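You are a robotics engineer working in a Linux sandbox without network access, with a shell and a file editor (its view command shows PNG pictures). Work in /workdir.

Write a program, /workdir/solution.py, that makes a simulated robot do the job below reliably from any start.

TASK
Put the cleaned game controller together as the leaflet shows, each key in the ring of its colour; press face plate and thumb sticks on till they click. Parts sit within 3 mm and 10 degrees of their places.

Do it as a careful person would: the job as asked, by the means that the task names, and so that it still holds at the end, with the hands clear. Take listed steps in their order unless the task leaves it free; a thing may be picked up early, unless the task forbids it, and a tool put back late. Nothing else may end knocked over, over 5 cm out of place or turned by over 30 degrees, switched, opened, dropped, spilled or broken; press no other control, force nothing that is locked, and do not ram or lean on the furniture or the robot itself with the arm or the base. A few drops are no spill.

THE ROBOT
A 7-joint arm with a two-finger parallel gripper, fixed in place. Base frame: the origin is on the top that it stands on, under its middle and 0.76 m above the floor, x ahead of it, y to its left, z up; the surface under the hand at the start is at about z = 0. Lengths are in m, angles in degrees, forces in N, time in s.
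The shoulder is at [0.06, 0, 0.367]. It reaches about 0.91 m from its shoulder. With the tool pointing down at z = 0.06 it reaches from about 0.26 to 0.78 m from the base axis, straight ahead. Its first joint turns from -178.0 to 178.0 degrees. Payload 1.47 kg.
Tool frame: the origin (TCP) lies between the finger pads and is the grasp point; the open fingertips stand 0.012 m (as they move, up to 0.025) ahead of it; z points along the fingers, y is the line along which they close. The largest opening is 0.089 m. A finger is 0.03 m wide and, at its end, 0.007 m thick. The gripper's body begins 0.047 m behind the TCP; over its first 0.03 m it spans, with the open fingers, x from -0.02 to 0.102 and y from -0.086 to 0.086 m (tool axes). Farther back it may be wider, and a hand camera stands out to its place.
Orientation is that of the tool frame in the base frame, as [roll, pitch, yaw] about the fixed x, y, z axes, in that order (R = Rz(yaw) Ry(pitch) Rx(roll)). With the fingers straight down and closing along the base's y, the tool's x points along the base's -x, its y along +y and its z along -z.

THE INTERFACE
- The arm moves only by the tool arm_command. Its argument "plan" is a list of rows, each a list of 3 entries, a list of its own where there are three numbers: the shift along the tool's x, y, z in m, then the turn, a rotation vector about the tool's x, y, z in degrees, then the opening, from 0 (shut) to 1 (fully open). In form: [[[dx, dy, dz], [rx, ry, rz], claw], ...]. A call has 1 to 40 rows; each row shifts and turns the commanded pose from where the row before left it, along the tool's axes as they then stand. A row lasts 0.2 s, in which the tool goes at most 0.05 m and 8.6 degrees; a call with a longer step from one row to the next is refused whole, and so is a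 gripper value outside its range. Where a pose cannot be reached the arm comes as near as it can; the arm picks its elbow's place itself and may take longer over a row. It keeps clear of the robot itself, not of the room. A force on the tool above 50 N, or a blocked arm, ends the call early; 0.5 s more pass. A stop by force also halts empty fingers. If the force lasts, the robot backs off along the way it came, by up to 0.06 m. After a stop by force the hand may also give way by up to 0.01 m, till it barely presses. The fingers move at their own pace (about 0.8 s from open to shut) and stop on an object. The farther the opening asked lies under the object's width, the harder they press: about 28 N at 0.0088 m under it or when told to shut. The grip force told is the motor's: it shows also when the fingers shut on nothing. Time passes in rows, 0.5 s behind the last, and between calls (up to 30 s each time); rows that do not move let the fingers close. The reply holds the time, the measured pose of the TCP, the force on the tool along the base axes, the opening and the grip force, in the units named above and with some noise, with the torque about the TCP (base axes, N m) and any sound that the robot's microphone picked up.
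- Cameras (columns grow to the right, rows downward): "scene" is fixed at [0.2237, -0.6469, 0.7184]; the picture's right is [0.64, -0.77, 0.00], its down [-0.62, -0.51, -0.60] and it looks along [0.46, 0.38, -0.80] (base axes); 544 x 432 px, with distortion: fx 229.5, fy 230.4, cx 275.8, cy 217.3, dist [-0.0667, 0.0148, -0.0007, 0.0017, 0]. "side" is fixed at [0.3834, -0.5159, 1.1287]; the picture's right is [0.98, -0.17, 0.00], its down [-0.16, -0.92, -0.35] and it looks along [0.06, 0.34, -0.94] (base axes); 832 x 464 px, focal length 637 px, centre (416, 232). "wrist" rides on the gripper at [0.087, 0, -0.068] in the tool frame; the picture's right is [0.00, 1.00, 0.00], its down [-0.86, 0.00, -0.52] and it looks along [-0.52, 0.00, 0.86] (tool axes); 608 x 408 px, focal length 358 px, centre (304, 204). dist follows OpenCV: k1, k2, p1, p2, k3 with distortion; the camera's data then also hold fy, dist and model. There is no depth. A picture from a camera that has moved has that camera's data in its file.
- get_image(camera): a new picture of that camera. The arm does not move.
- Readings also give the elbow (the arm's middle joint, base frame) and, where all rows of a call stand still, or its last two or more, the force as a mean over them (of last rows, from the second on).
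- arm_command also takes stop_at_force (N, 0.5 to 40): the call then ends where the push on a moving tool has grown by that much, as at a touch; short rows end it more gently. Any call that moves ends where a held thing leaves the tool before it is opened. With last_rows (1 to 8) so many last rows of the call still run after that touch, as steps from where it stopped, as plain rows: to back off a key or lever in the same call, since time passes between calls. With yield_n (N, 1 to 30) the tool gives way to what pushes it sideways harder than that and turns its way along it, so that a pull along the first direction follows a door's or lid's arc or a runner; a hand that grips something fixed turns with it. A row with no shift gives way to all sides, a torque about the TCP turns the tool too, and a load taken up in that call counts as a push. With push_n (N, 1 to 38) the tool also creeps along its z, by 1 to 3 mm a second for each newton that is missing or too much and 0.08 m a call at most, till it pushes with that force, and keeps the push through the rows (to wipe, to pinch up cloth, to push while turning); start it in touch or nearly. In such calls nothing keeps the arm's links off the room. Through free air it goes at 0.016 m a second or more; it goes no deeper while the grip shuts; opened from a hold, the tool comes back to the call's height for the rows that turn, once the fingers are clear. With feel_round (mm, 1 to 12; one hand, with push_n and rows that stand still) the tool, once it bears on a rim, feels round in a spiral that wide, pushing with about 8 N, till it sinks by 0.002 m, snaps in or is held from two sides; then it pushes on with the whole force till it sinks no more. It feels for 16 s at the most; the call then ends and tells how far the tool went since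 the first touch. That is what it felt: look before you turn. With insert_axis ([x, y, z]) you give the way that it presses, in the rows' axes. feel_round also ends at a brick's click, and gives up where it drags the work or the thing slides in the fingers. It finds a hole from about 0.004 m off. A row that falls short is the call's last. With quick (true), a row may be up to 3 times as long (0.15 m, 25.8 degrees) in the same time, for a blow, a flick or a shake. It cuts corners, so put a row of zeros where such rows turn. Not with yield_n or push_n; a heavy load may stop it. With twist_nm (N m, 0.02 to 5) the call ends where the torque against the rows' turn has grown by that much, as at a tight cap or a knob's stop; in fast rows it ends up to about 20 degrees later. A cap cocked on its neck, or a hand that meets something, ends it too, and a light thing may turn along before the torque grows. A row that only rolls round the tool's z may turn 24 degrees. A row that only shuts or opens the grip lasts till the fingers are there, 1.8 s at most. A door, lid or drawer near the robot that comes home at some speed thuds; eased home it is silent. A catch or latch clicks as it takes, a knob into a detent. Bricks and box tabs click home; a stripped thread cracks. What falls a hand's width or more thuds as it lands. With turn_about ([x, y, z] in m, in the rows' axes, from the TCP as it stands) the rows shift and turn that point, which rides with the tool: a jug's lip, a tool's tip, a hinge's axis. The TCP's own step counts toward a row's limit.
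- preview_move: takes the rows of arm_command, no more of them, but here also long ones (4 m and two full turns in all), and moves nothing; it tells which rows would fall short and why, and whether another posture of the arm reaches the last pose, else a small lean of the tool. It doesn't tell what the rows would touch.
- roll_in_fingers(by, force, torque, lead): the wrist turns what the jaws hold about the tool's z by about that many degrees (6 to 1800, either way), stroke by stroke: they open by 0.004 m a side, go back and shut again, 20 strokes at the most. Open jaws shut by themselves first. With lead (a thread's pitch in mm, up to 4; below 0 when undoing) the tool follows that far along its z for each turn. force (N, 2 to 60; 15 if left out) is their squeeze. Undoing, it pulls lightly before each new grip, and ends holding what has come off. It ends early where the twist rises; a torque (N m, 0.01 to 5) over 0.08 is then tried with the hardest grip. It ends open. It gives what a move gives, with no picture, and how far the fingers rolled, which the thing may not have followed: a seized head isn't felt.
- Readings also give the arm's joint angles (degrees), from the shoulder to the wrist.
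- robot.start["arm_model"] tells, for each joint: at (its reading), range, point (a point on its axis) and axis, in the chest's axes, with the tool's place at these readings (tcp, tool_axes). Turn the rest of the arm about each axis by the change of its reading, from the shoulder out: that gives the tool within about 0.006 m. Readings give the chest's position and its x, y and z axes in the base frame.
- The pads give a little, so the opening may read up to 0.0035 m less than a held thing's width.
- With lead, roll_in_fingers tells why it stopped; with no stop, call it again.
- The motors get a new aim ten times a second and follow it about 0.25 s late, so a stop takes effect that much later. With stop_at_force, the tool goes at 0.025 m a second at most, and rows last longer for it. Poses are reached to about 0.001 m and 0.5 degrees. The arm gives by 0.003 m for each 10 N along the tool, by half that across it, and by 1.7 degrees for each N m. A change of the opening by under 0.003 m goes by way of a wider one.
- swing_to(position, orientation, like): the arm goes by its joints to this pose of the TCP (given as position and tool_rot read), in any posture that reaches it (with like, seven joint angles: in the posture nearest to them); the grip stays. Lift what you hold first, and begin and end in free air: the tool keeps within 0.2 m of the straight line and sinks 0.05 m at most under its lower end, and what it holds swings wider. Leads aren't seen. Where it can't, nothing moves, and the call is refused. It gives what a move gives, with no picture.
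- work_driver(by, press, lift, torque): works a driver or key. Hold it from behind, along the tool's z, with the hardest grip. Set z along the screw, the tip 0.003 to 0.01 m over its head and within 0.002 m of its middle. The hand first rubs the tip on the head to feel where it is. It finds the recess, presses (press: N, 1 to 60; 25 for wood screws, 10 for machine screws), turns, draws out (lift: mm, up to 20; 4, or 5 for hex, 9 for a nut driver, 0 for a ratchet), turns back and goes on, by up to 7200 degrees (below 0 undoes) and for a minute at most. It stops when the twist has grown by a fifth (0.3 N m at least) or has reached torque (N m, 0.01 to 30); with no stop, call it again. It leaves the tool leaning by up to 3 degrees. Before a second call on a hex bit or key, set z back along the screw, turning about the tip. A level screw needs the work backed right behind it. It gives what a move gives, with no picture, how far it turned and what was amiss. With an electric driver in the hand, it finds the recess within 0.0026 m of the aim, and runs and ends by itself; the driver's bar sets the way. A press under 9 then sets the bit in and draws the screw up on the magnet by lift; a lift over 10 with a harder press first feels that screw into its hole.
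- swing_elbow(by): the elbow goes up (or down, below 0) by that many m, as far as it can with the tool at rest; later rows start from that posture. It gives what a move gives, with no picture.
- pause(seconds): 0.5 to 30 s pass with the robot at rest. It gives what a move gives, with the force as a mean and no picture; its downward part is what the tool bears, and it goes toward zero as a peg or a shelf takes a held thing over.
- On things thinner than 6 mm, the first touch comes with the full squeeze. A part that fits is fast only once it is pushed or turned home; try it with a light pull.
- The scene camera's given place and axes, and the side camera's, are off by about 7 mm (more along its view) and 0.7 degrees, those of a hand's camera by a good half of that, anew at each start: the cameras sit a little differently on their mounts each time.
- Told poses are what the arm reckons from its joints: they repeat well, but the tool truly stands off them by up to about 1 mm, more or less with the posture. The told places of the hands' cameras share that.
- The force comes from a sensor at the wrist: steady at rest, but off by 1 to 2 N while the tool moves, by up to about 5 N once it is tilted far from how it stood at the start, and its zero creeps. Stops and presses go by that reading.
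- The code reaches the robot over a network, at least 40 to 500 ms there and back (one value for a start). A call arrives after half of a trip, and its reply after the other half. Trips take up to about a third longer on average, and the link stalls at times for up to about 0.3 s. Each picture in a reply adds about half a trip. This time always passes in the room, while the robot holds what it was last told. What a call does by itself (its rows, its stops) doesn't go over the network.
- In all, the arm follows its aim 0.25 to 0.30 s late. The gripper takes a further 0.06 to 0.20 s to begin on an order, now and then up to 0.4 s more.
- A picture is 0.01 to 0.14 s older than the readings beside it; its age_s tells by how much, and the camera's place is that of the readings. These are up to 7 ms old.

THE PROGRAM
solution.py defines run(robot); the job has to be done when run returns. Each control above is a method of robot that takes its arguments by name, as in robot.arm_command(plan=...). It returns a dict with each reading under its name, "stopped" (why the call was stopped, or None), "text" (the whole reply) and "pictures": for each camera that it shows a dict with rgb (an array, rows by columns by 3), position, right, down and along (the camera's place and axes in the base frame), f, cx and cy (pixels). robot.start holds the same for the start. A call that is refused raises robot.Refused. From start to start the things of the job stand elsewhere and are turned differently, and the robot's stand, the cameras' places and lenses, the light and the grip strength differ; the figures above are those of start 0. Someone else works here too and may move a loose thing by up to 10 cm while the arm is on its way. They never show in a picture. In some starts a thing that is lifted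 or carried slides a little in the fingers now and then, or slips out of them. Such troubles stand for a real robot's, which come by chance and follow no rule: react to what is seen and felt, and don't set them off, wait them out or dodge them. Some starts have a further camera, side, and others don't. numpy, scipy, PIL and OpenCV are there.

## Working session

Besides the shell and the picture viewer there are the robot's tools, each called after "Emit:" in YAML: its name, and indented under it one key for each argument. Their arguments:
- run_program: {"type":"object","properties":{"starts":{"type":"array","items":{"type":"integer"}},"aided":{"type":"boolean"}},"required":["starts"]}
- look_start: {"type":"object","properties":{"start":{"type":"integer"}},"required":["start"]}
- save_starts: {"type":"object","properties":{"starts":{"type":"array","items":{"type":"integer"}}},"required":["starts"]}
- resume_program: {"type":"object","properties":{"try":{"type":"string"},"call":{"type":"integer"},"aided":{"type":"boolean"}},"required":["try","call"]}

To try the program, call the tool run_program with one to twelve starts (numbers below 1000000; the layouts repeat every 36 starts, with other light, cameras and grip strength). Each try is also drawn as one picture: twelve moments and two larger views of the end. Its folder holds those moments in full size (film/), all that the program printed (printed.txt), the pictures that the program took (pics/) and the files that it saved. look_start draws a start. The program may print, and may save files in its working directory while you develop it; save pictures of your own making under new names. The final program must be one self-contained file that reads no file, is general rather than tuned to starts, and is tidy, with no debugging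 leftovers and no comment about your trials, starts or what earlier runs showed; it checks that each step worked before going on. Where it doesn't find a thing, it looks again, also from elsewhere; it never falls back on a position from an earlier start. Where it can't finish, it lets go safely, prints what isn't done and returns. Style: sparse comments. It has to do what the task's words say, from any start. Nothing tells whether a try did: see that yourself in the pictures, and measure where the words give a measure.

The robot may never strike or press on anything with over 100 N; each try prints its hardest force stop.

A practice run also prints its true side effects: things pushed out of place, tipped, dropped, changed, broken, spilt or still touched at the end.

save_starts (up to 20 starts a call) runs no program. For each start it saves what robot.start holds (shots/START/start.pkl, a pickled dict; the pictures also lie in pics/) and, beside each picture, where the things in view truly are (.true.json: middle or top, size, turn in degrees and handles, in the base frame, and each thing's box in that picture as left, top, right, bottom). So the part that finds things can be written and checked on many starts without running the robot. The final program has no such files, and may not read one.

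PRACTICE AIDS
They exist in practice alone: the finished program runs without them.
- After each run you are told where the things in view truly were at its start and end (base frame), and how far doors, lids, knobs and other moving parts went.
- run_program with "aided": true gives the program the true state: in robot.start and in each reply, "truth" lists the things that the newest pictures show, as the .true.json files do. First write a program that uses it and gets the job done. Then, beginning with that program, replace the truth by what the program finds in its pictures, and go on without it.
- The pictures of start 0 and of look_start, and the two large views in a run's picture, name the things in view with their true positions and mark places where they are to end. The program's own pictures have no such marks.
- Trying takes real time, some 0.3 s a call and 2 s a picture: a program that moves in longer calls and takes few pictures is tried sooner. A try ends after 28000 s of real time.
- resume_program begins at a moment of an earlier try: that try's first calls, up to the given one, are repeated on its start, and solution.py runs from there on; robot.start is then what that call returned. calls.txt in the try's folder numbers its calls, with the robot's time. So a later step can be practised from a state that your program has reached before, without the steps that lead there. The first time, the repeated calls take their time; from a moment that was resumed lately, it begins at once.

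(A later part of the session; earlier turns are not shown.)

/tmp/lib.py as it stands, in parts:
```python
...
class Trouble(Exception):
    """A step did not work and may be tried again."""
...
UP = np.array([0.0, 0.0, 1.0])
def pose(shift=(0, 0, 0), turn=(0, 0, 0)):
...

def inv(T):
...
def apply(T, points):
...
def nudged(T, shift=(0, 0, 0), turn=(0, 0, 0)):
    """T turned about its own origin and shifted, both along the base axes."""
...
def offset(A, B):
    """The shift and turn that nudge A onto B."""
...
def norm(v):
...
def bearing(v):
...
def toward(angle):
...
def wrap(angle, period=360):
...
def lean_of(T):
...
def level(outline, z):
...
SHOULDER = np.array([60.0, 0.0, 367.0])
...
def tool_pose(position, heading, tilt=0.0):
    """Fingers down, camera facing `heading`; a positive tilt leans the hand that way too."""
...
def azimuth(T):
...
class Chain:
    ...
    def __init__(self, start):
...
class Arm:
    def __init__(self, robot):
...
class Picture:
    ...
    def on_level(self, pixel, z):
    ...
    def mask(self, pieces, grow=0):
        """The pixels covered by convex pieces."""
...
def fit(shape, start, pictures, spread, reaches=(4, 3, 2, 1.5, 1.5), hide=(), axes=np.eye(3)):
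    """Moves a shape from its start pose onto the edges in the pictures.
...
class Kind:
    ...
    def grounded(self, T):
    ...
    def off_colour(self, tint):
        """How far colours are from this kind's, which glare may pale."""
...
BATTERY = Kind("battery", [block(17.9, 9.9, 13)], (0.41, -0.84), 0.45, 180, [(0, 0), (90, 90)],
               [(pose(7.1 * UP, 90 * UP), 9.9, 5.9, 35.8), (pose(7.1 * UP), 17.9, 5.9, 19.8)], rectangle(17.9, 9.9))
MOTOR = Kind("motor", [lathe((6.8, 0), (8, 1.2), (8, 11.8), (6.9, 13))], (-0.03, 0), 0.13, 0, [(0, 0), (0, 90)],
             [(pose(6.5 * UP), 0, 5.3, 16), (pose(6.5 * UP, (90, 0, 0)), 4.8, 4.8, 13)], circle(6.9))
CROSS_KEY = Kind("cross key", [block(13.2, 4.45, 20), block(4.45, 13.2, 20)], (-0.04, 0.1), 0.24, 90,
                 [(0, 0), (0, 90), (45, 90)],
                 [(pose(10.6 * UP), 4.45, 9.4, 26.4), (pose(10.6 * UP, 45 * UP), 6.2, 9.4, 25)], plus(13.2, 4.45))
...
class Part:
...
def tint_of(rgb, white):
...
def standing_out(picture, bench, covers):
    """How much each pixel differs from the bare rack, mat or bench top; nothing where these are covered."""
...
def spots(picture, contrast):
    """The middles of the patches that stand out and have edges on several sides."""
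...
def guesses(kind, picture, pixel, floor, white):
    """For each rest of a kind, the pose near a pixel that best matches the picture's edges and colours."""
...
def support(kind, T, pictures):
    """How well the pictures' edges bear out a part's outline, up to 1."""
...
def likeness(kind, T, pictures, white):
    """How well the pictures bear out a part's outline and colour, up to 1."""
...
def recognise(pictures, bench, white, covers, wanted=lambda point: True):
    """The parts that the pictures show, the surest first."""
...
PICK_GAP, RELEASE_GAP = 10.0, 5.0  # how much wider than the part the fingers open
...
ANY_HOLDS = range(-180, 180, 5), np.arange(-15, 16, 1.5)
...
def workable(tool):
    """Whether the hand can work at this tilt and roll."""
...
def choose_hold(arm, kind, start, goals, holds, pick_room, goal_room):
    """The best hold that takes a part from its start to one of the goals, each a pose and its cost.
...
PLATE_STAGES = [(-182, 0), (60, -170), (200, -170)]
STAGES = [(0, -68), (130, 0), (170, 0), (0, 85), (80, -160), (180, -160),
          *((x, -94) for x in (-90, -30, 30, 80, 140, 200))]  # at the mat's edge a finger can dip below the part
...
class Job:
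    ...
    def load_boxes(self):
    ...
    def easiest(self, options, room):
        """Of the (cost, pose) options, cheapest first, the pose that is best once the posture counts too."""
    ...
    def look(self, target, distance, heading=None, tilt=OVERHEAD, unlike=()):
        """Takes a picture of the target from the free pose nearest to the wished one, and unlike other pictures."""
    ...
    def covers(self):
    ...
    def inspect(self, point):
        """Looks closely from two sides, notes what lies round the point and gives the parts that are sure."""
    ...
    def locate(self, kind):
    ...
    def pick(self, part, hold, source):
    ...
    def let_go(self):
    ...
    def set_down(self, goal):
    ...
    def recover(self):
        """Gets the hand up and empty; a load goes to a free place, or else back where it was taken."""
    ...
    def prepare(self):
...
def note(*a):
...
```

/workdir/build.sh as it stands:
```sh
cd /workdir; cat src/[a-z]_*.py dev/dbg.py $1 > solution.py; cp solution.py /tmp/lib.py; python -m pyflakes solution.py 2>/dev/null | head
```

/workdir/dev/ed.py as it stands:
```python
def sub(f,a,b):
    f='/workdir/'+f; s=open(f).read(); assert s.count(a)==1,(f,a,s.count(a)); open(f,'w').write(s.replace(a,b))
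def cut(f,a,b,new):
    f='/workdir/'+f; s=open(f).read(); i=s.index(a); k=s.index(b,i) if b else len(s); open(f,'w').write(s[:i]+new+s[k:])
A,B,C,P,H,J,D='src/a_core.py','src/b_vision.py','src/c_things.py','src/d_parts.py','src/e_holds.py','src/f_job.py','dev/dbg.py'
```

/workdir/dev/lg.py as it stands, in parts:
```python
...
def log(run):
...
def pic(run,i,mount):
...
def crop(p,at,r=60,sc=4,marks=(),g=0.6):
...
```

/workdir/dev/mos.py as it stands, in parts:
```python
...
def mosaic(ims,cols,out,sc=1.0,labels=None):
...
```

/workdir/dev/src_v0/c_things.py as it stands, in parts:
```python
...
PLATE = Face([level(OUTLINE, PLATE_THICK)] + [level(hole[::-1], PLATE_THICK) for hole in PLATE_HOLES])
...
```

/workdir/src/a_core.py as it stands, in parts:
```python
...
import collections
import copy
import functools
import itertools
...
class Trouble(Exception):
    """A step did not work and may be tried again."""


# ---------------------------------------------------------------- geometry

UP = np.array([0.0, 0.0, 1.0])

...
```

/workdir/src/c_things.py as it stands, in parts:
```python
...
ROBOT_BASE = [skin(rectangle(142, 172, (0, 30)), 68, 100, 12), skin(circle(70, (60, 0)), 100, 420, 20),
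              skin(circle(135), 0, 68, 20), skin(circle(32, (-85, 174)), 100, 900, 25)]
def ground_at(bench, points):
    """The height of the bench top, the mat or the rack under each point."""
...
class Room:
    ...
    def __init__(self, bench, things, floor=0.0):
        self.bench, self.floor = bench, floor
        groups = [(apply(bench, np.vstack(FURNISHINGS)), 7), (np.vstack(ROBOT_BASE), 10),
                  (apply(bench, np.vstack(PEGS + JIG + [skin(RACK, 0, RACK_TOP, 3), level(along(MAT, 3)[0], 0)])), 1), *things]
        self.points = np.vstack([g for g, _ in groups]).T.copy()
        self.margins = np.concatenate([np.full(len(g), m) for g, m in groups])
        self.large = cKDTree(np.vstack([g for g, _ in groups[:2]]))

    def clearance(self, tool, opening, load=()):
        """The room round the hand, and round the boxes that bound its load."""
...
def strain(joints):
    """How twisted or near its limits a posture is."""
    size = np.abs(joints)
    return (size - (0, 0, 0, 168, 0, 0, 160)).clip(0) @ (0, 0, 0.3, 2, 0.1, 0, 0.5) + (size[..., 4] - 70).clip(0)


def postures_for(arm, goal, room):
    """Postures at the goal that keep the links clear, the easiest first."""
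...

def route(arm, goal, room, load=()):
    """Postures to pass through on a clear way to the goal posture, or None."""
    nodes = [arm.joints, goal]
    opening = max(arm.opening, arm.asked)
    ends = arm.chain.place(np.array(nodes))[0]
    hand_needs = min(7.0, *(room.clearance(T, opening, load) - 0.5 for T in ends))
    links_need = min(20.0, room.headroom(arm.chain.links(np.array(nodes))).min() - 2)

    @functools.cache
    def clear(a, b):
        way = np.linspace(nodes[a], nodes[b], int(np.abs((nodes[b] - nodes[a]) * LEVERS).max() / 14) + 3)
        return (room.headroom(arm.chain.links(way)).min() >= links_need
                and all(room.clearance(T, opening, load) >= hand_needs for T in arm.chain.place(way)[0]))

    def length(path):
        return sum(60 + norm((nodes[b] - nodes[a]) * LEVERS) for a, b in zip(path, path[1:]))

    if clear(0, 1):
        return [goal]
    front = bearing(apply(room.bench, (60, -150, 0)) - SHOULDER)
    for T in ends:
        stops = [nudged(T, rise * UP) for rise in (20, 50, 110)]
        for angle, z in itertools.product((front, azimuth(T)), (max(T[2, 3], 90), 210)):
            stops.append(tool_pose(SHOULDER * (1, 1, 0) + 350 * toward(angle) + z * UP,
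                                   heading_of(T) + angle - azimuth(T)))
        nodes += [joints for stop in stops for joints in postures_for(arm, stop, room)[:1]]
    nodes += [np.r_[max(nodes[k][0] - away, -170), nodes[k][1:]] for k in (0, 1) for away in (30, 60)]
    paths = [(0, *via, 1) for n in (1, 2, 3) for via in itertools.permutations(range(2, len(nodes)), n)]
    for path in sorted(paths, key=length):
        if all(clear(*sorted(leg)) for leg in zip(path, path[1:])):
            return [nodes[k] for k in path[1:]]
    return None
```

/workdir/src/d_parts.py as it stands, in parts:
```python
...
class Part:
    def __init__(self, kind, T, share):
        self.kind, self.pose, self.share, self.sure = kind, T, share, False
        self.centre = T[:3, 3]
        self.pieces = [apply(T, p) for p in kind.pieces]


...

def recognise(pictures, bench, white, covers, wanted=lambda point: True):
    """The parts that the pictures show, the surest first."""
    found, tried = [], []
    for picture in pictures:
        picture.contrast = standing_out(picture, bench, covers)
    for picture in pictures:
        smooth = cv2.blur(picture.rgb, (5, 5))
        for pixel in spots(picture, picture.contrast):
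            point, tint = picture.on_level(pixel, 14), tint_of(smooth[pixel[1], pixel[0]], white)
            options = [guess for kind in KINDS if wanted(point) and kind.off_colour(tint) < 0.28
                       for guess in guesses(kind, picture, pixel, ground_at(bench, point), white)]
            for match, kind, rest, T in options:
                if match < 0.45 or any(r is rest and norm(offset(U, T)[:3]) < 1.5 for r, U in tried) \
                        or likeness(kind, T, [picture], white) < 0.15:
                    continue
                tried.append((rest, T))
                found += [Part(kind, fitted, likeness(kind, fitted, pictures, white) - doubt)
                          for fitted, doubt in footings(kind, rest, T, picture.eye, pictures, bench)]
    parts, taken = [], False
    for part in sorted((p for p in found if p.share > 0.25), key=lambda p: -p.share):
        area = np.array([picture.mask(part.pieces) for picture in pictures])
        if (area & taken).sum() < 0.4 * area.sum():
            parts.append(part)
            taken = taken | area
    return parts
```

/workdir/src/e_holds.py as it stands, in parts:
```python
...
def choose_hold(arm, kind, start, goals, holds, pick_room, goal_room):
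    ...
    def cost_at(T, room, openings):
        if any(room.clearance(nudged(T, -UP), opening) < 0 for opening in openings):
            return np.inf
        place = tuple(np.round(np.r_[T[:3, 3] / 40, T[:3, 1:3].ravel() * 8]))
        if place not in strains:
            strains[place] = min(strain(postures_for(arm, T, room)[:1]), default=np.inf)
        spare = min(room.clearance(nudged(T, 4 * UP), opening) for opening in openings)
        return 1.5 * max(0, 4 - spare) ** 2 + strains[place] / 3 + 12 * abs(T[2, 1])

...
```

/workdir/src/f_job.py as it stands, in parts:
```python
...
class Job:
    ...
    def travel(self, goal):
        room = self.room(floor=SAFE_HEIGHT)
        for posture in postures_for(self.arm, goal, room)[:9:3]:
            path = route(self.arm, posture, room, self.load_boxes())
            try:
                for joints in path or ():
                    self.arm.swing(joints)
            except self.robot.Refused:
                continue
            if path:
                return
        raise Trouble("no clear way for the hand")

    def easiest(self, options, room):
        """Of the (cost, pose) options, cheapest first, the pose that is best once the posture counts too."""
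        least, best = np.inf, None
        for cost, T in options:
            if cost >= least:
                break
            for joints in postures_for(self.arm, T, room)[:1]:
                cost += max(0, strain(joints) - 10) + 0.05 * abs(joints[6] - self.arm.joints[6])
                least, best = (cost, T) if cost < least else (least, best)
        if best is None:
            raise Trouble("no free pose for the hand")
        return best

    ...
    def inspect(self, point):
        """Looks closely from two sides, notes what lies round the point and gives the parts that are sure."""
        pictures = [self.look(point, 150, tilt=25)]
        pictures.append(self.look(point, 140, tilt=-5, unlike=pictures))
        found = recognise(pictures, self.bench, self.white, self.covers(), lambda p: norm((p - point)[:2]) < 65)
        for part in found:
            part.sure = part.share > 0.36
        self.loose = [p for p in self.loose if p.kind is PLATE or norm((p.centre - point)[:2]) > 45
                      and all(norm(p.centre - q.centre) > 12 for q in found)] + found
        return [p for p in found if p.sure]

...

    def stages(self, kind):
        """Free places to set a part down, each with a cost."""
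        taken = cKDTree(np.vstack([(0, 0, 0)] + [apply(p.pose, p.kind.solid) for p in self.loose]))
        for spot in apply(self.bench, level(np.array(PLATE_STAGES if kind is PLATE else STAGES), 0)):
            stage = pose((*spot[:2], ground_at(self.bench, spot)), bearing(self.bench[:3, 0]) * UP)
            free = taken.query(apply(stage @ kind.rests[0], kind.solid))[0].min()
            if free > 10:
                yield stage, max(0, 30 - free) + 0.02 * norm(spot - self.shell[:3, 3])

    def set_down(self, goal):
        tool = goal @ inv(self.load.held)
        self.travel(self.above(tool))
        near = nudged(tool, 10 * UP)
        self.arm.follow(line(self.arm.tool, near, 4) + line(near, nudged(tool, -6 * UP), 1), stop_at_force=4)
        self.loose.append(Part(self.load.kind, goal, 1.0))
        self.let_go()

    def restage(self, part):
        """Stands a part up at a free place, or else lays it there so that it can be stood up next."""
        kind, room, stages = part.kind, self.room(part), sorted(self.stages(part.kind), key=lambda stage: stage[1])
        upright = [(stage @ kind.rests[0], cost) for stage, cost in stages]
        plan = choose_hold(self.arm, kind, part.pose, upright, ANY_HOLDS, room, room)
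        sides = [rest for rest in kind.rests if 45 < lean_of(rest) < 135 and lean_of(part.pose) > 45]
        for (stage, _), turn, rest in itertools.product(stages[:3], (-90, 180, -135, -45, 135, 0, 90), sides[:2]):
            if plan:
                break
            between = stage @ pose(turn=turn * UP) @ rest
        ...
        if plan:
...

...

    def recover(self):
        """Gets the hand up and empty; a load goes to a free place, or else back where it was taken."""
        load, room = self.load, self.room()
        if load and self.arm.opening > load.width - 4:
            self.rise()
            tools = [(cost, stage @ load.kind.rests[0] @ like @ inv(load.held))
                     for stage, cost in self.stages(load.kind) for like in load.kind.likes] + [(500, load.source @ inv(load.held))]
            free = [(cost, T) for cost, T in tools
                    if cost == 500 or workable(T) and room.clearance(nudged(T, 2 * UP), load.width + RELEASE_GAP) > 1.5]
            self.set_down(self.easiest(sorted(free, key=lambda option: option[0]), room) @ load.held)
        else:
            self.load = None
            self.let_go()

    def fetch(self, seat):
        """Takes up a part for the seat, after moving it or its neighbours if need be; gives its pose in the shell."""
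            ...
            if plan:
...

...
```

Emit:
resume_program:
  try: "021_start0"
  call: 3

```text
start 0: the program ran to its end; ended at 27 s after 168 calls; force stops 0; side effects: none; picture: runs/024_start0/film.png
truly, at the start (base frame, m): rumble motor middle [0.274, -0.212, 0.007], turned -74.0 degrees; rumble motor middle [0.434, -0.219, 0.013], turned -41.0 degrees; orange battery middle [0.52, -0.173, 0.013], turned 45.0 degrees; yellow push key middle [0.442, -0.338, 0.01], turned 103.0 degrees; red push key middle [0.491, -0.209, 0.016], turned -60.0 degrees; green push key middle [0.413, -0.319, 0.01], turned -33.0 degrees; blue push key middle [0.423, -0.168, 0.016], turned -45.0 degrees; cross key middle [0.474, -0.256, 0.016], turned 115.0 degrees; face plate middle [0.22, 0.117, 0.011], turned -45.0 degrees; thumb stick middle [0.571, -0.125, 0.018], turned 170.0 degrees; thumb stick middle [0.498, -0.144, 0.018], turned 75.0 degrees; controller shell middle [0.349, -0.011, 0.022], turned -45.0 degrees; blue work mat middle [0.354, -0.007, 0.008], turned -45.0 degrees; kitchen scale tare button middle [0.675, -0.11, 0.019], slid to -0.0 (shut 0.0, open 0.002); measuring jug middle [0.516, 0.163, 0.073], turned -35.0 degrees; kitchen scale middle [0.697, -0.01, 0.009], turned -45.0 degrees
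truly, at the end (base frame, m): 
truly, parts that move: kitchen scale tare button slides from 0 (shut) to 2 (open) mm: -0 at the start, -0 to -0 on the way, -0 at the end; right bench drawer slides from 0 (shut) to 310 (open) mm: 0 at the start, 0 to 0 on the way, 0 at the end
0 0 0 40 r 253 -1(b11 z100) strain 31 et the robot's
0 0 0 80 r 248 4(b11 z137) strain 92 et the robot's
0 45 0 80 r 196 -5(b12 z250) strain 108 et the robot's
0 -45 0 80 r 196 -5(b12 z250) strain 108 et the robot's
0 90 0 80 r 232 22(b6 z100) strain 94 et the robot's
0 180 0 80 r 196 6(b9 z175) strain 108 et the robot's
0 0 -25 40 r 274 -14(b13 z269) strain 134 et the robot's
0 0 30 80 r 186 -7(b11 z194) strain 89 nd (1 is at th
0 180 30 80 r 289 -18(b13 z307) strain -1 et the robot's
-35 0 0 40 r 232 -2(b11 z100) strain 34 et the robot's
-35 0 0 80 r 222 -4(b11 z175) strain 94 et the robot's
-35 45 0 80 r 202 3(b2 z100) strain 103 nd (1 is at th
-35 -45 0 80 r 238 13(b5 z89) strain 92 et the robot's
-35 90 0 80 r 232 8(b2 z100) strain 92 et the robot's
-35 180 0 80 r 181 -5(b1 z78) strain 108 et the robot's
-35 0 -25 40 r 315 -5(b11 z78) strain 18 et the robot's
-35 0 30 80 r 186 -5(b4 z78) strain 95 nd (1 is at th
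-35 180 30 80 r 274 -20(b13 z307) strain -1 et the robot's
30 0 0 40 r 238 -2(b11 z100) strain 33 et the robot's
30 0 0 80 r 232 0(b11 z175) strain 93 et the robot's
30 45 0 80 r 232 17(b2 z89) strain 93 s end (1 is at
30 -45 0 80 r 196 0(b12 z231) strain 104 et the robot's
30 90 0 80 r 227 14(b2 z89) strain 94 et the robot's
30 180 0 80 r 207 6(b5 z100) strain 102 nd (1 is at th
30 0 -25 40 r 300 -7(b11 z78) strain 24 et the robot's
30 0 30 80 r 207 6(b0 z68) strain 21 et the robot's
30 180 30 80 r 279 -19(b13 z307) strain -1 et the robot's
filled 0 clicks 0 cpu 1
```

```bash
cd /workdir/dev && python - <<'E'
from ed import *
sub(A,'''    """A step did not work and may be tried again."""
''','''    """A step did not work and may be tried again."""


class NoWay(Trouble):
    """The hand cannot get to a pose."""
''')
sub(C,'(np.vstack(ROBOT_BASE), 10)','(np.vstack(ROBOT_BASE), 13)')
sub(C,'''def route(arm, goal, room, load=()):
    """Postures to pass through on a clear way to the goal posture, or None."""''','''def route(arm, goal, room, load, wide):
    """Postures to pass through on a clear way to the goal posture, or None; a wide way turns the hand high up."""''')
cut(C,'    if clear(0, 1):','    for path in sorted(paths','''    if not wide and clear(0, 1):
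        return [goal]
    front = bearing(apply(room.bench, (60, -150, 0)) - SHOULDER)
    for T, end in zip(ends, nodes[:2]):
        for angle, z in itertools.product((front, azimuth(T)), (210,) if wide else (max(T[2, 3], 90), 210)):
            stop = tool_pose(SHOULDER * (1, 1, 0) + 350 * toward(angle) + z * UP, angle + 180)
            nodes += [np.r_[joints[:6], end[6].clip(-170, 170)] for joints in postures_for(arm, stop, room)[:1]]
        for rise in () if wide else (20, 50, 110):
            nodes += list(postures_for(arm, nudged(T, rise * UP), room)[:1])
        nodes += [np.r_[max(end[0] - away, -170), end[1:]] for away in (() if wide else (30, 60))]
    paths = [(0, *via, 1) for n in range(1 + wide, 4) for via in itertools.permutations(range(2, len(nodes)), n)]
''')
sub(J,'''        for posture in postures_for(self.arm, goal, room)[:9:3]:
            path = route(self.arm, posture, room, self.load_boxes())''','''        for posture, wide in itertools.product(postures_for(self.arm, goal, room)[:12:4], (False, True)):
            path = route(self.arm, posture, room, self.load_boxes(), wide)''')
sub(J,'''            except self.robot.Refused:
                continue
            if path:
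                return
        raise Trouble("no clear way for the hand")''','''            except self.robot.Refused:
                note("refused", self.arm.joints, joints, wide)
                continue
            if path:
                return
            note("no route", self.arm.joints, posture, wide)
        raise NoWay("no clear way for the hand")''')
sub(J,'raise Trouble("no free pose for the hand")','raise NoWay("no free pose for the hand")')
cut(J,'    def recover(self)','    def fetch','''    def recover(self):
        """Gets the hand up and empty; a load goes to a free place, or else back where it was taken."""
        load, room = self.load, self.room()
        if not load or self.arm.opening < load.width - 4:
            self.load = None
            return self.let_go()
        self.rise()
        for stage, _ in self.stages(load.kind):
            tools = [stage @ load.kind.rests[0] @ like @ inv(load.held) for like in load.kind.likes]
            free = [(0, T) for T in tools if workable(T) and room.clearance(nudged(T, 2 * UP), load.width + RELEASE_GAP) > 1.5]
            with contextlib.suppress(NoWay):
                return self.set_down(self.easiest(free, room) @ load.held)
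        self.set_down(load.source)

''')
sub(A,'import copy\n','import contextlib\nimport copy\n')
cut(J,'    def stages(self','    def set_down','''    def stages(self, kind):
        """Free places to set a part down, each with a cost, the best first."""
        taken = cKDTree(np.vstack([(0, 0, 0)] + [apply(p.pose, p.kind.solid) for p in self.loose]))
        stages = []
        for spot in apply(self.bench, level(np.array(PLATE_STAGES if kind is PLATE else STAGES), 0)):
            stage = pose((*spot[:2], ground_at(self.bench, spot)), bearing(self.bench[:3, 0]) * UP)
            free = taken.query(apply(stage @ kind.rests[0], kind.solid))[0].min()
            if free > 10:
                cramped = max(0, 30 - free) + 0.1 * max(0, 400 - norm(spot))
                stages.append((stage, cramped + 0.02 * norm(spot - self.shell[:3, 3])))
        return sorted(stages, key=lambda option: option[1])

''')
sub(J,'sorted(self.stages(part.kind), key=lambda stage: stage[1])','self.stages(part.kind)')
sub(H,'strains[place] / 3 +','max(strains[place] / 3, strains[place] - 15) +')
sub(C,'''(size - (0, 0, 0, 168, 0, 0, 160)).clip(0) @ (0, 0, 0.3, 2, 0.1, 0, 0.5)''','''(size - (0, 0, 0, 167, 0, 0, 155)).clip(0) @ (0, 0, 0.3, 2, 0.1, 0, 0.5)''')
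E
cat > flip.py <<'E'


def _run(robot):
    job=Job(robot); job.prepare()
    for kind,r in ((CROSS_KEY,2),(BATTERY,1),(MOTOR,1)):
      try:
        part=job.locate(kind); c=part.centre
        note('upright',kind.name); job.look(c,130,tilt=-20)
        for rest in (kind.rests[r],kind.grounded(pose(turn=(180,0,0)))):
            room=job.room(part)
            if kind is MOTOR: rest=nudged(rest,8*UP)
            goals=[(s@pose(turn=t*UP)@rest,c+0.3*abs(wrap(t-90))) for s,c in job.stages(kind) for t in ((0,45,90,135) if lean_of(rest)<100 else (0,))]
            plan=choose_hold(job.arm,kind,part.pose,goals,ANY_HOLDS,room,room)
            if not plan: note('TROUBLE','no plan',kind.name); break
            note('turn',kind.name,plan[0].doubt)
            job.pick(part,*plan[:2]); job.set_down(plan[2])
            found=[p for p in job.inspect(plan[2][:3,3]) if p.kind is kind]
            note('seen',[lean_of(p.pose) for p in found],[p.share for p in found]); job.look(plan[2][:3,3],130,tilt=-20)
            part=min(found,key=lambda p:norm(p.centre-plan[2][:3,3]))
            if part.pose[:3,2]@plan[2][:3,2]<0: part.pose=part.pose@pose(turn=(180,0,0))
            if kind is MOTOR:
                for a in (0,180): job.look(part.centre,130,bearing(part.pose[:3,2])+a,-20)
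                break
      except Trouble as t:
        note('TROUBLE',t); job.recover()
E
cd ..; sh build.sh dev/flip.py; sed -n 1,200p src/c_things.py | sed -n '/^def route/,$p'
```

```text
def route(arm, goal, room, load, wide):
    """Postures to pass through on a clear way to the goal posture, or None; a wide way turns the hand high up."""
    nodes = [arm.joints, goal]
    opening = max(arm.opening, arm.asked)
    ends = arm.chain.place(np.array(nodes))[0]
    hand_needs = min(7.0, *(room.clearance(T, opening, load) - 0.5 for T in ends))
    links_need = min(20.0, room.headroom(arm.chain.links(np.array(nodes))).min() - 2)

    @functools.cache
    def clear(a, b):
        way = np.linspace(nodes[a], nodes[b], int(np.abs((nodes[b] - nodes[a]) * LEVERS).max() / 14) + 3)
        return (room.headroom(arm.chain.links(way)).min() >= links_need
                and all(room.clearance(T, opening, load) >= hand_needs for T in arm.chain.place(way)[0]))

    def length(path):
        return sum(60 + norm((nodes[b] - nodes[a]) * LEVERS) for a, b in zip(path, path[1:]))

    if not wide and clear(0, 1):
        return [goal]
    front = bearing(apply(room.bench, (60, -150, 0)) - SHOULDER)
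    for T, end in zip(ends, nodes[:2]):
        for angle, z in itertools.product((front, azimuth(T)), (210,) if wide else (max(T[2, 3], 90), 210)):
            stop = tool_pose(SHOULDER * (1, 1, 0) + 350 * toward(angle) + z * UP, angle + 180)
            nodes += [np.r_[joints[:6], end[6].clip(-170, 170)] for joints in postures_for(arm, stop, room)[:1]]
        for rise in () if wide else (20, 50, 110):
            nodes += list(postures_for(arm, nudged(T, rise * UP), room)[:1])
        nodes += [np.r_[max(end[0] - away, -170), end[1:]] for away in (() if wide else (30, 60))]
    paths = [(0, *via, 1) for n in range(1 + wide, 4) for via in itertools.permutations(range(2, len(nodes)), n)]
    for path in sorted(paths, key=length):
        if all(clear(*sorted(leg)) for leg in zip(path, path[1:])):
            return [nodes[k] for k in path[1:]]
    return None
```

Emit:
run_program:
  starts: [14]
  aided: true

```text
start 14: the program ran to its end; ended at 159 s after 59 calls; force stops 0; side effects: none; picture: runs/025_start14/film.png
truly, at the start (base frame, m): rumble motor middle [0.631, -0.117, 0.013], turned -48.0 degrees; rumble motor middle [0.533, -0.266, 0.013], turned 107.0 degrees; orange battery middle [0.59, -0.173, 0.013], turned 45.0 degrees; yellow push key middle [0.663, -0.136, 0.016], turned 155.0 degrees; red push key middle [0.675, -0.109, 0.016], turned -8.0 degrees; green push key middle [0.533, -0.36, 0.01], turned -164.0 degrees; blue push key middle [0.643, -0.161, 0.016], turned -87.0 degrees; cross key middle [0.484, -0.234, 0.013], turned -102.0 degrees; face plate middle [0.291, 0.117, 0.011], turned -45.0 degrees; thumb stick middle [0.562, -0.06, 0.018], turned -45.0 degrees; thumb stick middle [0.598, -0.095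, 0.018], turned -45.0 degrees; controller shell middle [0.42, -0.012, 0.022], turned -45.0 degrees; blue work mat middle [0.424, -0.007, 0.008], turned -45.0 degrees; controller leaflet middle [0.813, -0.318, 0.133], turned -45.0 degrees; kitchen scale tare button middle [0.745, -0.11, 0.019], slid to -0.0 (shut 0.0, open 0.002)
truly, at the end (base frame, m): rumble motor middle [0.631, -0.117, 0.013], turned -48.0 degrees; rumble motor middle [0.533, -0.266, 0.013], turned 107.0 degrees; orange battery middle [0.59, -0.173, 0.013], turned 45.0 degrees; yellow push key middle [0.663, -0.136, 0.016], turned 155.0 degrees; red push key middle [0.675, -0.109, 0.016], turned -8.0 degrees; green push key middle [0.533, -0.36, 0.01], turned -164.0 degrees; blue push key middle [0.643, -0.161, 0.016], turned -87.0 degrees; cross key middle [0.454, -0.177, 0.019], turned 136.0 degrees; face plate middle [0.291, 0.117, 0.011], turned -45.0 degrees; thumb stick middle [0.562, -0.06, 0.018], turned -45.0 degrees; thumb stick middle [0.598, -0.095, 0.018], turned -45.0 degrees; controller shell middle [0.42, -0.012, 0.022], turned -45.0 degrees; blue work mat middle [0.424, -0.007, 0.008], turned -45.0 degrees; kitchen scale middle [0.767, -0.011, 0.009], turned -45.0 degrees; measuring jug middle [0.587, 0.163, 0.073], turned -35.0 degrees; controller leaflet middle [0.813, -0.318, 0.133], turned -45.0 degrees
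truly, parts that move: kitchen scale tare button slides from 0 (shut) to 2 (open) mm: -0 at the start, -0 to -0 on the way, -0 at the end
Traceback (most recent call last):
  File "solution.py", line 1424, in run
    try: _run(robot)
         ~~~~^^^^^^^
  File "solution.py", line 1447, in _run
    part=min(found,key=lambda p:norm(p.centre-plan[2][:3,3]))
ValueError: min() iterable argument is empty

filled 0 clicks 0 cpu 89
```

```bash
cd /workdir && cat runs/025_start14/notes.txt; cat > /tmp/t.py <<'E'
import sys; sys.path[:0]=['/workdir/dev']
from lg import *
ims=[];run='025_start14'; L=log(run); n=len(L)
for i in range(n-3,n):
    j,p=load(run,i); ims.append(crop(p,(454,-177,19),70,3))
j,p=load(run,n-5); ims.append(crop(p,(484,-234,13),70,3))
mosaic(ims,4,'/tmp/m.png')
print([t for t in L[-1]['truth'] if 'cross' in t['name']])
E
python /tmp/t.py; tail -12 runs/025_start14/moves.txt
```

```text
  28 p7 plate [-128.6 129.0  5.9  0.1  -0.0  0.0] 0.74
 103 p16 upright cross key
 110 p17 turn cross key 6.04
 123 p18 hover [-0.1 -0.2 0.2] 0.77 0.64
 129 p18 gripped 25.50 [ 0.5 -0.2 0.7]
 153 p20 seen [] []
[{'name': 'cross key', 'centre': [0.454, -0.177, 0.019], 'size': [0.027, 0.027, 0.02], 'yaw': 136.0, 'tilt': 90, 'foot_top_z': [0.0, 0.038]}]
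 130.8 [ 205.6 -105.7   84.6] t-11 w25.5 F[ 0.6  0.2 -0.7]  
 133.9 [157.3 -87.8 112.2] t-8 w25.5 F[ 0.5  0.1 -1.1]  
 136.6 [139.9 -73.  188.5] t60 w25.5 F[ 0.7  1.  -1.3]  
 137.7 [139.7 -73.7  78.3] t60 w25.5 F[ 0.5  1.1 -1.1]  
 143.4 [140.6 -72.9  27.9] t60 w25.5 F[ 1.   1.1 -0.5]  stopped in row 26: the force on the tool changed b
 144.8 [140.2 -73.9  28. ] t60 w30.7 F[ 1.1  0.8 -1.7]  
 146.7 [139.9 -74.1  67.7] t60 w30.7 F[ 1.4  1.  -1.5]  
 147.9 [139.8 -73.8  87.8] t60 w30.7 F[ 0.2  0.5 -1.5]  
 149.3 [142.7 -62.5  97.2] t25 w30.7 F[ 0.2  0.5 -0.7]  
 151.0 [142.7 -62.3  97.1] t25 w88.7 F[ 0.4  0.1 -0.5]  
 152.9 [ 142.9 -103.1   93.8] t-5 w88.7 F[ 0.3 -0.1  0.5]  
 158.9 [ 143.2 -115.8   81.8] t-20 w88.7 F[0.1 0.8 0.7]  
```

View /tmp/m.png

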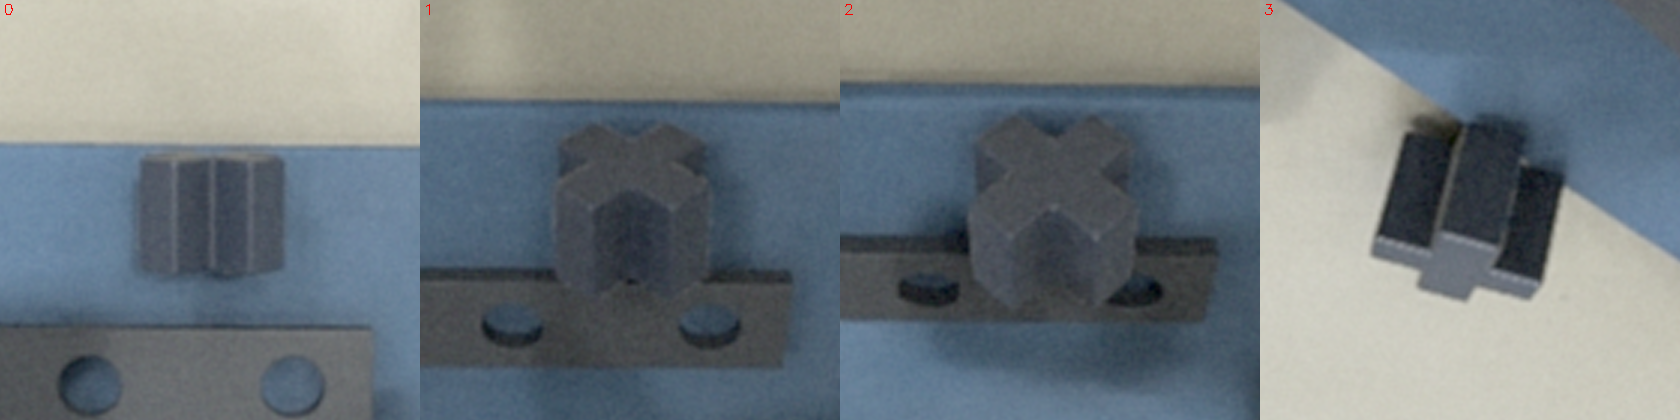

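```bash
cd /workdir && cat > /tmp/t.py <<'E'
import sys; sys.path[:0]=['/workdir/dev']
from lg import *
run='025_start14'; L=log(run); n=len(L)
j,p=load(run,n-2); ps=[pic(run,n-3,j.mount),p]; c=np.array((454,-177,19.))
found=recognise(ps,j.bench,j.white,j.covers(),lambda q:norm((q-c)[:2])<40); print([(f.kind.name,f.share) for f in found])
ims=[]
for p in ps:
    sp=[s for s in spots(p,p.contrast) if norm(p.on_level(s,14)-c)<40]; sm=cv2.blur(p.rgb,(5,5))
    for s in sp:
        tint=tint_of(sm[s[1],s[0]],j.white); print('spot',p.on_level(s,14)-c,tint*100,CROSS_KEY.off_colour(tint),p.contrast[s[1],s[0]])
        for m,k,r,T in guesses(CROSS_KEY,p,s,6,j.white): print('   ',round(m,2),lean_of(r),T[:3,3]-c,round(likeness(k,T,[p],j.white),2),round(support(k,T,[p]),2))
    ims.append(np.uint8((p.contrast*500).clip(0,255)))
T=[q for q in load(run,n-3)[0].loose if q.kind is CROSS_KEY][-1].pose
T2,sh=fit(CROSS_KEY,T,ps,(3,3,.4,.2,.2,10)); print(offset(T,T2),sh,support(CROSS_KEY,T2,ps),likeness(CROSS_KEY,T2,ps,j.white),j.white)
print([np.median(p.contrast[p.mask([apply(T2,.9*q) for q in CROSS_KEY.pieces])]) for p in ps])
E
python /tmp/t.py; cat dev/t_rec.py
```

```text
[('cross key', np.float64(0.3462034919265491))]
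spot [-26.7  16.7  -5. ] [-25.1  26.8] 0.22445401177210317 0.16311636567115784
    0.3 0.0 [-6.6 12.7 -3. ] 0.0 0.12
    0.76 89.99999999999999 [-10.6   8.2   0.2] 0.13 0.36
    0.77 89.99999999999999 [-11.2   8.9  -0.5] 0.0 0.46
spot [ 21.6 -29.   -5. ] [-31.5  30.5] 0.29851042819547235 0.1566576063632965
    0.27 0.0 [ 15.2 -11.1  -3. ] 0.0 0.09
    0.72 89.99999999999999 [ 12.7 -14.5   0.2] 0.0 0.4
    0.76 89.99999999999999 [ 12.2 -13.8  -0.5] 0.0 0.51
spot [ 0.3 -0.6 -5. ] [-10.1  20.2] 0.06586227226347079 0.37296390533447266
    0.5 0.0 [ 4.2  4.7 -3. ] 0.14 0.14
    0.95 89.99999999999999 [0.6 1.  0.2] 0.42 0.42
    1.06 89.99999999999999 [-0.7 -0.3 -0.5] 0.43 0.43
spot [ 2.8 37.4 -5. ] [-2.2  5.6] 0.04784453144664269 0.06569961458444595
    0.45 0.0 [15.9 35.9 -3. ] 0.01 0.1
    0.77 89.99999999999999 [10.8 32.9  0.2] 0.02 0.33
    0.86 89.99999999999999 [16.8 27.2 -0.5] 0.01 0.23
spot [  9.3 -36.2  -5. ] [ 1.3 -4.8] 0.15726207367925224 0.23714610934257507
    0.27 0.0 [ 11.3 -11.4  -3. ] 0.0 0.07
    0.48 89.99999999999999 [ 14.1 -19.    0.2] 0.0 0.33
    0.45 89.99999999999999 [ 14.5 -18.7  -0.5] 0.0 0.22
spot [-37.   10.3  -5. ] [-1.5 -2.3] 0.12543849454719697 0.27180761098861694
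    0.27 0.0 [-13.   13.8  -3. ] 0.0 0.04
    0.48 89.99999999999999 [-14.4  10.3   0.2] 0.0 0.1
    0.42 89.99999999999999 [-14.1  10.7  -0.5] 0.0 0.16
spot [-5.7  0.4 -5. ] [-3.   9.5] 0.011039274276490759 0.4325811564922333
    0.56 0.0 [ 6.1 15.8 -3. ] 0.09 0.13
    0.75 89.99999999999999 [ 1.3 -1.9  0.2] 0.2 0.2
    0.78 89.99999999999999 [ 1.7 -1.5 -0.5] 0.23 0.23
spot [36.7  9.1 -5. ] [-26.7  24.9] 0.22917147792302886 0.21813860535621643
    0.5 0.0 [13.2  4.4 -3. ] 0.06 0.06
    0.62 89.99999999999999 [15.3 11.5  0.2] 0.05 0.2
    0.66 89.99999999999999 [14.9 11.1 -0.5] 0.06 0.23
[ 0.6 -0.  -0.3  0.  -0.   0. ] 0.6170212765957447 0.45925369194366567 0.45925369194366567 [103.7 106.2 103.5]
[np.float64(0.309587299823761), np.float64(0.37884876132011414)]
from t_det import *
import multiprocessing as mp
cv2.setNumThreads(1)
def judge(D,P,T,near,tag):
    rows=[]; hit=set()
    for p in P:
        d=[norm(p.centre-np.array(t['centre'])*1000) for t in T]; k=int(np.argmin(d)); t=T[k]
        same=d[k]<9 and NAME[t['name']]==p.kind.name
        ok=same and d[k]<2.5 and abs(lean_of(p.pose)-t['tilt'])<5
        if same: hit.add(k)
        rows.append(dict(tag=tag,kind=p.kind.name,state='ok' if ok else 'pose' if same else 'kind' if d[k]<12 else 'false',share=p.share,sh=getattr(p,'sh',0),feat=np.zeros(0),at=apply(inv(D['shell']),p.centre).round(),d=d[k],lean=lean_of(p.pose),true=(t['name'],t['tilt']),off=norm(p.centre-near) if near is not None else 0,pose=p.pose))
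    for k,t in enumerate(T):
        c=np.array(t['centre'])*1000
        if k not in hit and (near is None or norm(c-near)<3): rows.append(dict(tag=tag,kind=NAME[t['name']],state='missed',share=0,sh=0,feat=np.zeros(0),at=apply(inv(D['shell']),c).round(),d=0,lean=0,true=(t['name'],t['tilt']),off=0,pose=pose(c)))
    return rows
def one(r):
    D=load(r); white=white_of(D); C=covers(D); L=D['log']; rows=[]
    if 'survey' in sys.argv: rows+=judge(D,recognise([e['pic'] for e in L[7:11]],D['shell'],white,C),true_parts(D,10),None,(r,7))
    if 'close' in sys.argv:
        for i in range(11,len(L)-1):
            if L[i]['tag']==L[i+1]['tag'] and 'plate' not in L[i]['tag'][1]:
                c=np.array(L[i]['tag'][2])*1000
                rows+=judge(D,recognise([L[i]['pic'],L[i+1]['pic']],D['shell'],white,C,lambda p:norm((p-c)[:2])<45),true_parts(D,i+1),c,(r,i))
    return rows
if __name__=='__main__':
    rows=sum(mp.Pool(2).map(one,[a for a in sys.argv[1:] if '_start' in a] or RUNS,1),[]); pickle.dump(rows,open('/tmp/rows.pkl','wb'))
```

```bash
cd /workdir/dev && python - <<'E'
from ed import *
sub(P,'''def recognise(pictures, bench, white, covers, wanted=lambda point: True):
    """The parts that the pictures show, the surest first."""
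    found, tried = [], []
    for picture in pictures:
        picture.contrast = standing_out(picture, bench, covers)
''','''def recognise(pictures, bench, white, covers, wanted=lambda point: True, known=()):
    """The parts that the pictures show, the surest first; those known from before have a head start."""
    found, tried = [], []
    for picture in pictures:
        picture.contrast = standing_out(picture, bench, covers)
    for part in known:
        fitted = fit(part.kind, part.pose, pictures, (3, 3, 0.4, 0.2, 0.2, 10))[0]
        found.append(Part(part.kind, fitted, likeness(part.kind, fitted, pictures, white) + 0.03))
''')
sub(P,'''    def __init__(self, kind, T, share):
        self.kind, self.pose, self.share, self.sure = kind, T, share, False''','''    def __init__(self, kind, T, share, sure=False):
        self.kind, self.pose, self.share, self.sure = kind, T, share, sure''')
sub(J,'''        found = recognise(pictures, self.bench, self.white, self.covers(), lambda p: norm((p - point)[:2]) < 65)
''','''        known = [p for p in self.loose if p.sure and p.kind is not PLATE and norm((p.centre - point)[:2]) < 45]
        found = recognise(pictures, self.bench, self.white, self.covers(), lambda p: norm((p - point)[:2]) < 65, known)
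''')
sub(J,'Part(self.load.kind, goal, 1.0))','Part(self.load.kind, goal, 1.0, True))')
E
cd ..; sh build.sh dev/flip.py
```

```text
(no output)
```

Emit:
run_program:
  starts: [14,24]
  aided: true

```text
start 14: the program ran to its end; ended at 366 s after 153 calls; force stops 0; side effects: none; picture: runs/026_start14/film.png
truly, at the start (base frame, m): rumble motor middle [0.631, -0.117, 0.013], turned -48.0 degrees; rumble motor middle [0.533, -0.266, 0.013], turned 107.0 degrees; orange battery middle [0.59, -0.173, 0.013], turned 45.0 degrees; yellow push key middle [0.663, -0.136, 0.016], turned 155.0 degrees; red push key middle [0.675, -0.109, 0.016], turned -8.0 degrees; green push key middle [0.533, -0.36, 0.01], turned -164.0 degrees; blue push key middle [0.643, -0.161, 0.016], turned -87.0 degrees; cross key middle [0.484, -0.234, 0.013], turned -102.0 degrees; face plate middle [0.291, 0.117, 0.011], turned -45.0 degrees; thumb stick middle [0.562, -0.06, 0.018], turned -45.0 degrees; thumb stick middle [0.598, -0.095, 0.018], turned -45.0 degrees; controller shell middle [0.42, -0.012, 0.022], turned -45.0 degrees; blue work mat middle [0.424, -0.007, 0.008], turned -45.0 degrees; controller leaflet middle [0.813, -0.318, 0.133], turned -45.0 degrees; kitchen scale tare button middle [0.745, -0.11, 0.019], slid to -0.0 (shut 0.0, open 0.002)
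truly, at the end (base frame, m): rumble motor middle [0.437, -0.248, 0.008], turned -49.0 degrees; rumble motor middle [0.533, -0.266, 0.013], turned 107.0 degrees; orange battery middle [0.371, -0.06, 0.016], turned 135.0 degrees; yellow push key middle [0.663, -0.136, 0.016], turned 154.0 degrees; red push key middle [0.675, -0.109, 0.016], turned -8.0 degrees; green push key middle [0.533, -0.36, 0.01], turned -164.0 degrees; blue push key middle [0.643, -0.161, 0.016], turned -87.0 degrees; cross key middle [0.511, -0.103, 0.016], turned -44.0 degrees; face plate middle [0.291, 0.117, 0.011], turned -45.0 degrees; thumb stick middle [0.562, -0.06, 0.018], turned -45.0 degrees; thumb stick middle [0.598, -0.095, 0.018], turned -45.0 degrees; controller shell middle [0.42, -0.012, 0.022], turned -45.0 degrees; blue work mat middle [0.424, -0.007, 0.008], turned -45.0 degrees; controller leaflet middle [0.813, -0.318, 0.133], turned -45.0 degrees; kitchen scale middle [0.767, -0.011, 0.009], turned -45.0 degrees; measuring jug middle [0.587, 0.163, 0.073], turned -35.0 degrees
truly, parts that move: kitchen scale tare button slides from 0 (shut) to 2 (open) mm: -0 at the start, -0 to -0 on the way, -0 at the end
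TROUBLE no clear way for the hand
filled 0 clicks 0 cpu 154

start 24: the program ran to its end; ended at 306 s after 138 calls; force stops 0; side effects: none; picture: runs/026_start24/film.png
truly, at the start (base frame, m): rumble motor middle [0.559, -0.381, 0.008], turned -108.0 degrees; rumble motor middle [0.562, -0.334, 0.013], turned 125.0 degrees; orange battery middle [0.615, -0.314, 0.013], turned 164.0 degrees; yellow push key middle [0.515, -0.44, 0.01], turned 174.0 degrees; red push key middle [0.577, -0.27, 0.016], turned 5.0 degrees; green push key middle [0.617, -0.385, 0.01], turned 28.0 degrees; blue push key middle [0.449, -0.315, 0.01], turned -170.0 degrees; cross key middle [0.646, -0.274, 0.016], turned -164.0 degrees; face plate middle [0.326, 0.011, 0.011], turned -45.0 degrees; thumb stick middle [0.598, -0.166, 0.018], turned -45.0 degrees; thumb stick middle [0.633, -0.201, 0.018], turned -45.0 degrees; controller shell middle [0.455, -0.117, 0.022], turned -45.0 degrees; blue work mat middle [0.46, -0.113, 0.008], turned -45.0 degrees; measuring jug middle [0.622, 0.057, 0.073], turned -35.0 degrees; kitchen scale tare button middle [0.785, -0.217, 0.019], slid to -0.0 (shut 0.0, open 0.002)
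truly, at the end (base frame, m): 
truly, parts that move: kitchen scale tare button slides from 0 (shut) to 2 (open) mm: -0 at the start, -0 to -0 on the way, -0 at the end; right bench drawer slides from 0 (shut) to 310 (open) mm: 0 at the start, 0 to 0 on the way, 0 at the end
TROUBLE no plan battery
filled 0 clicks 0 cpu 105
```

```bash
cd /workdir && for s in 14 24; do grep -v -E "hover|plate" runs/026_start$s/notes.txt; done; cat > /tmp/t.py <<'E'
import sys; sys.path[:0]=['/workdir/dev']
from lg import *
ims=[];ls=[]
for run in ('026_start14','026_start24'):
  L=log(run)
  for i in range(14,len(L)):
    j,p=load(run,i); c=p.on_level(p.centre,14)
    if p.opening<80 or not L[i]['truth']: continue
    t=min(L[i]['truth'],key=lambda t:norm(np.array(t['centre'])*1000-c))
    if norm(np.array(t['centre'])*1000-c)<15 and ('cross' in t['name'] and t['tilt']>100 or 'motor' in t['name'] and t['tilt']>60):
        ims.append(crop(p,np.array(t['centre'])*1000,45,3)); ls.append(f"{run[-2:]} p{i} {t['tilt']}")
mosaic(ims,6,'/tmp/m.png',1,ls)
E
python /tmp/t.py
```

```text
  81 p13 upright cross key
  89 p14 turn cross key 6.04
 108 p15 gripped 25.50 [-0.3 0.9 0.2]
 132 p17 seen [89.9] [0.6]
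 138 p18 turn cross key 10.87
 154 p19 gripped 26.00 [ 0.2 -0.0 -0.4]
 182 p21 seen [180.0] [0.6]
 197 p24 upright battery
 202 p25 turn battery 12.04
 225 p26 gripped 36.00 [ 0.5 -0.3 -0.3]
 251 p28 seen [89.8] [0.8]
 254 p29 turn battery 14.07
 264 p29 no route [ -7.1 17.3  3.2 140.5 -16.0 41.1 -15.4] [-104.0  35.6  53.8 165.8 -28.7  -3.5 108.5] False
 264 p29 no route [ -7.1 17.3  3.2 140.5 -16.0 41.1 -15.4] [-104.0  35.6  53.8 165.8 -28.7  -3.5 108.5] True
 264 p29 no route [ -7.1 17.3  3.2 140.5 -16.0 41.1 -15.4] [-104.5  37.6  49.3 163.0 -51.8  -1.8 126.5] False
 264 p29 no route [ -7.1 17.3  3.2 140.5 -16.0 41.1 -15.4] [-104.5  37.6  49.3 163.0 -51.8  -1.8 126.5] True
 264 p29 no route [ -7.1 17.3  3.2 140.5 -16.0 41.1 -15.4] [-104.5  65.9  78.6 150.9  94.6 -33.5  -3.5] False
 264 p29 no route [ -7.1 17.3  3.2 140.5 -16.0 41.1 -15.4] [-104.5  65.9  78.6 150.9  94.6 -33.5  -3.5] True
 264 p29 TROUBLE no clear way for the hand
 283 p31 upright motor
 287 p32 turn motor 26.82
 328 p33 gripped 16.00 [-0.4 -0.7 -0.8]
 357 p35 seen [90.0] [0.5]
  76 p13 upright cross key
  82 p14 turn cross key 8.49
 107 p15 gripped 25.60 [-0.2 0.0 0.5]
 134 p17 seen [90.0] [0.5]
 138 p18 turn cross key 11.16
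 163 p19 gripped 25.60 [0.4 0.1 0.2]
 190 p21 seen [179.9] [0.6]
 210 p24 upright battery
 217 p25 TROUBLE no plan battery
 225 p27 upright motor
 231 p28 turn motor 18.34
 268 p29 gripped 16.00 [ 0.9 -0.1 -0.8]
 294 p31 seen [0.0] [0.4]
```

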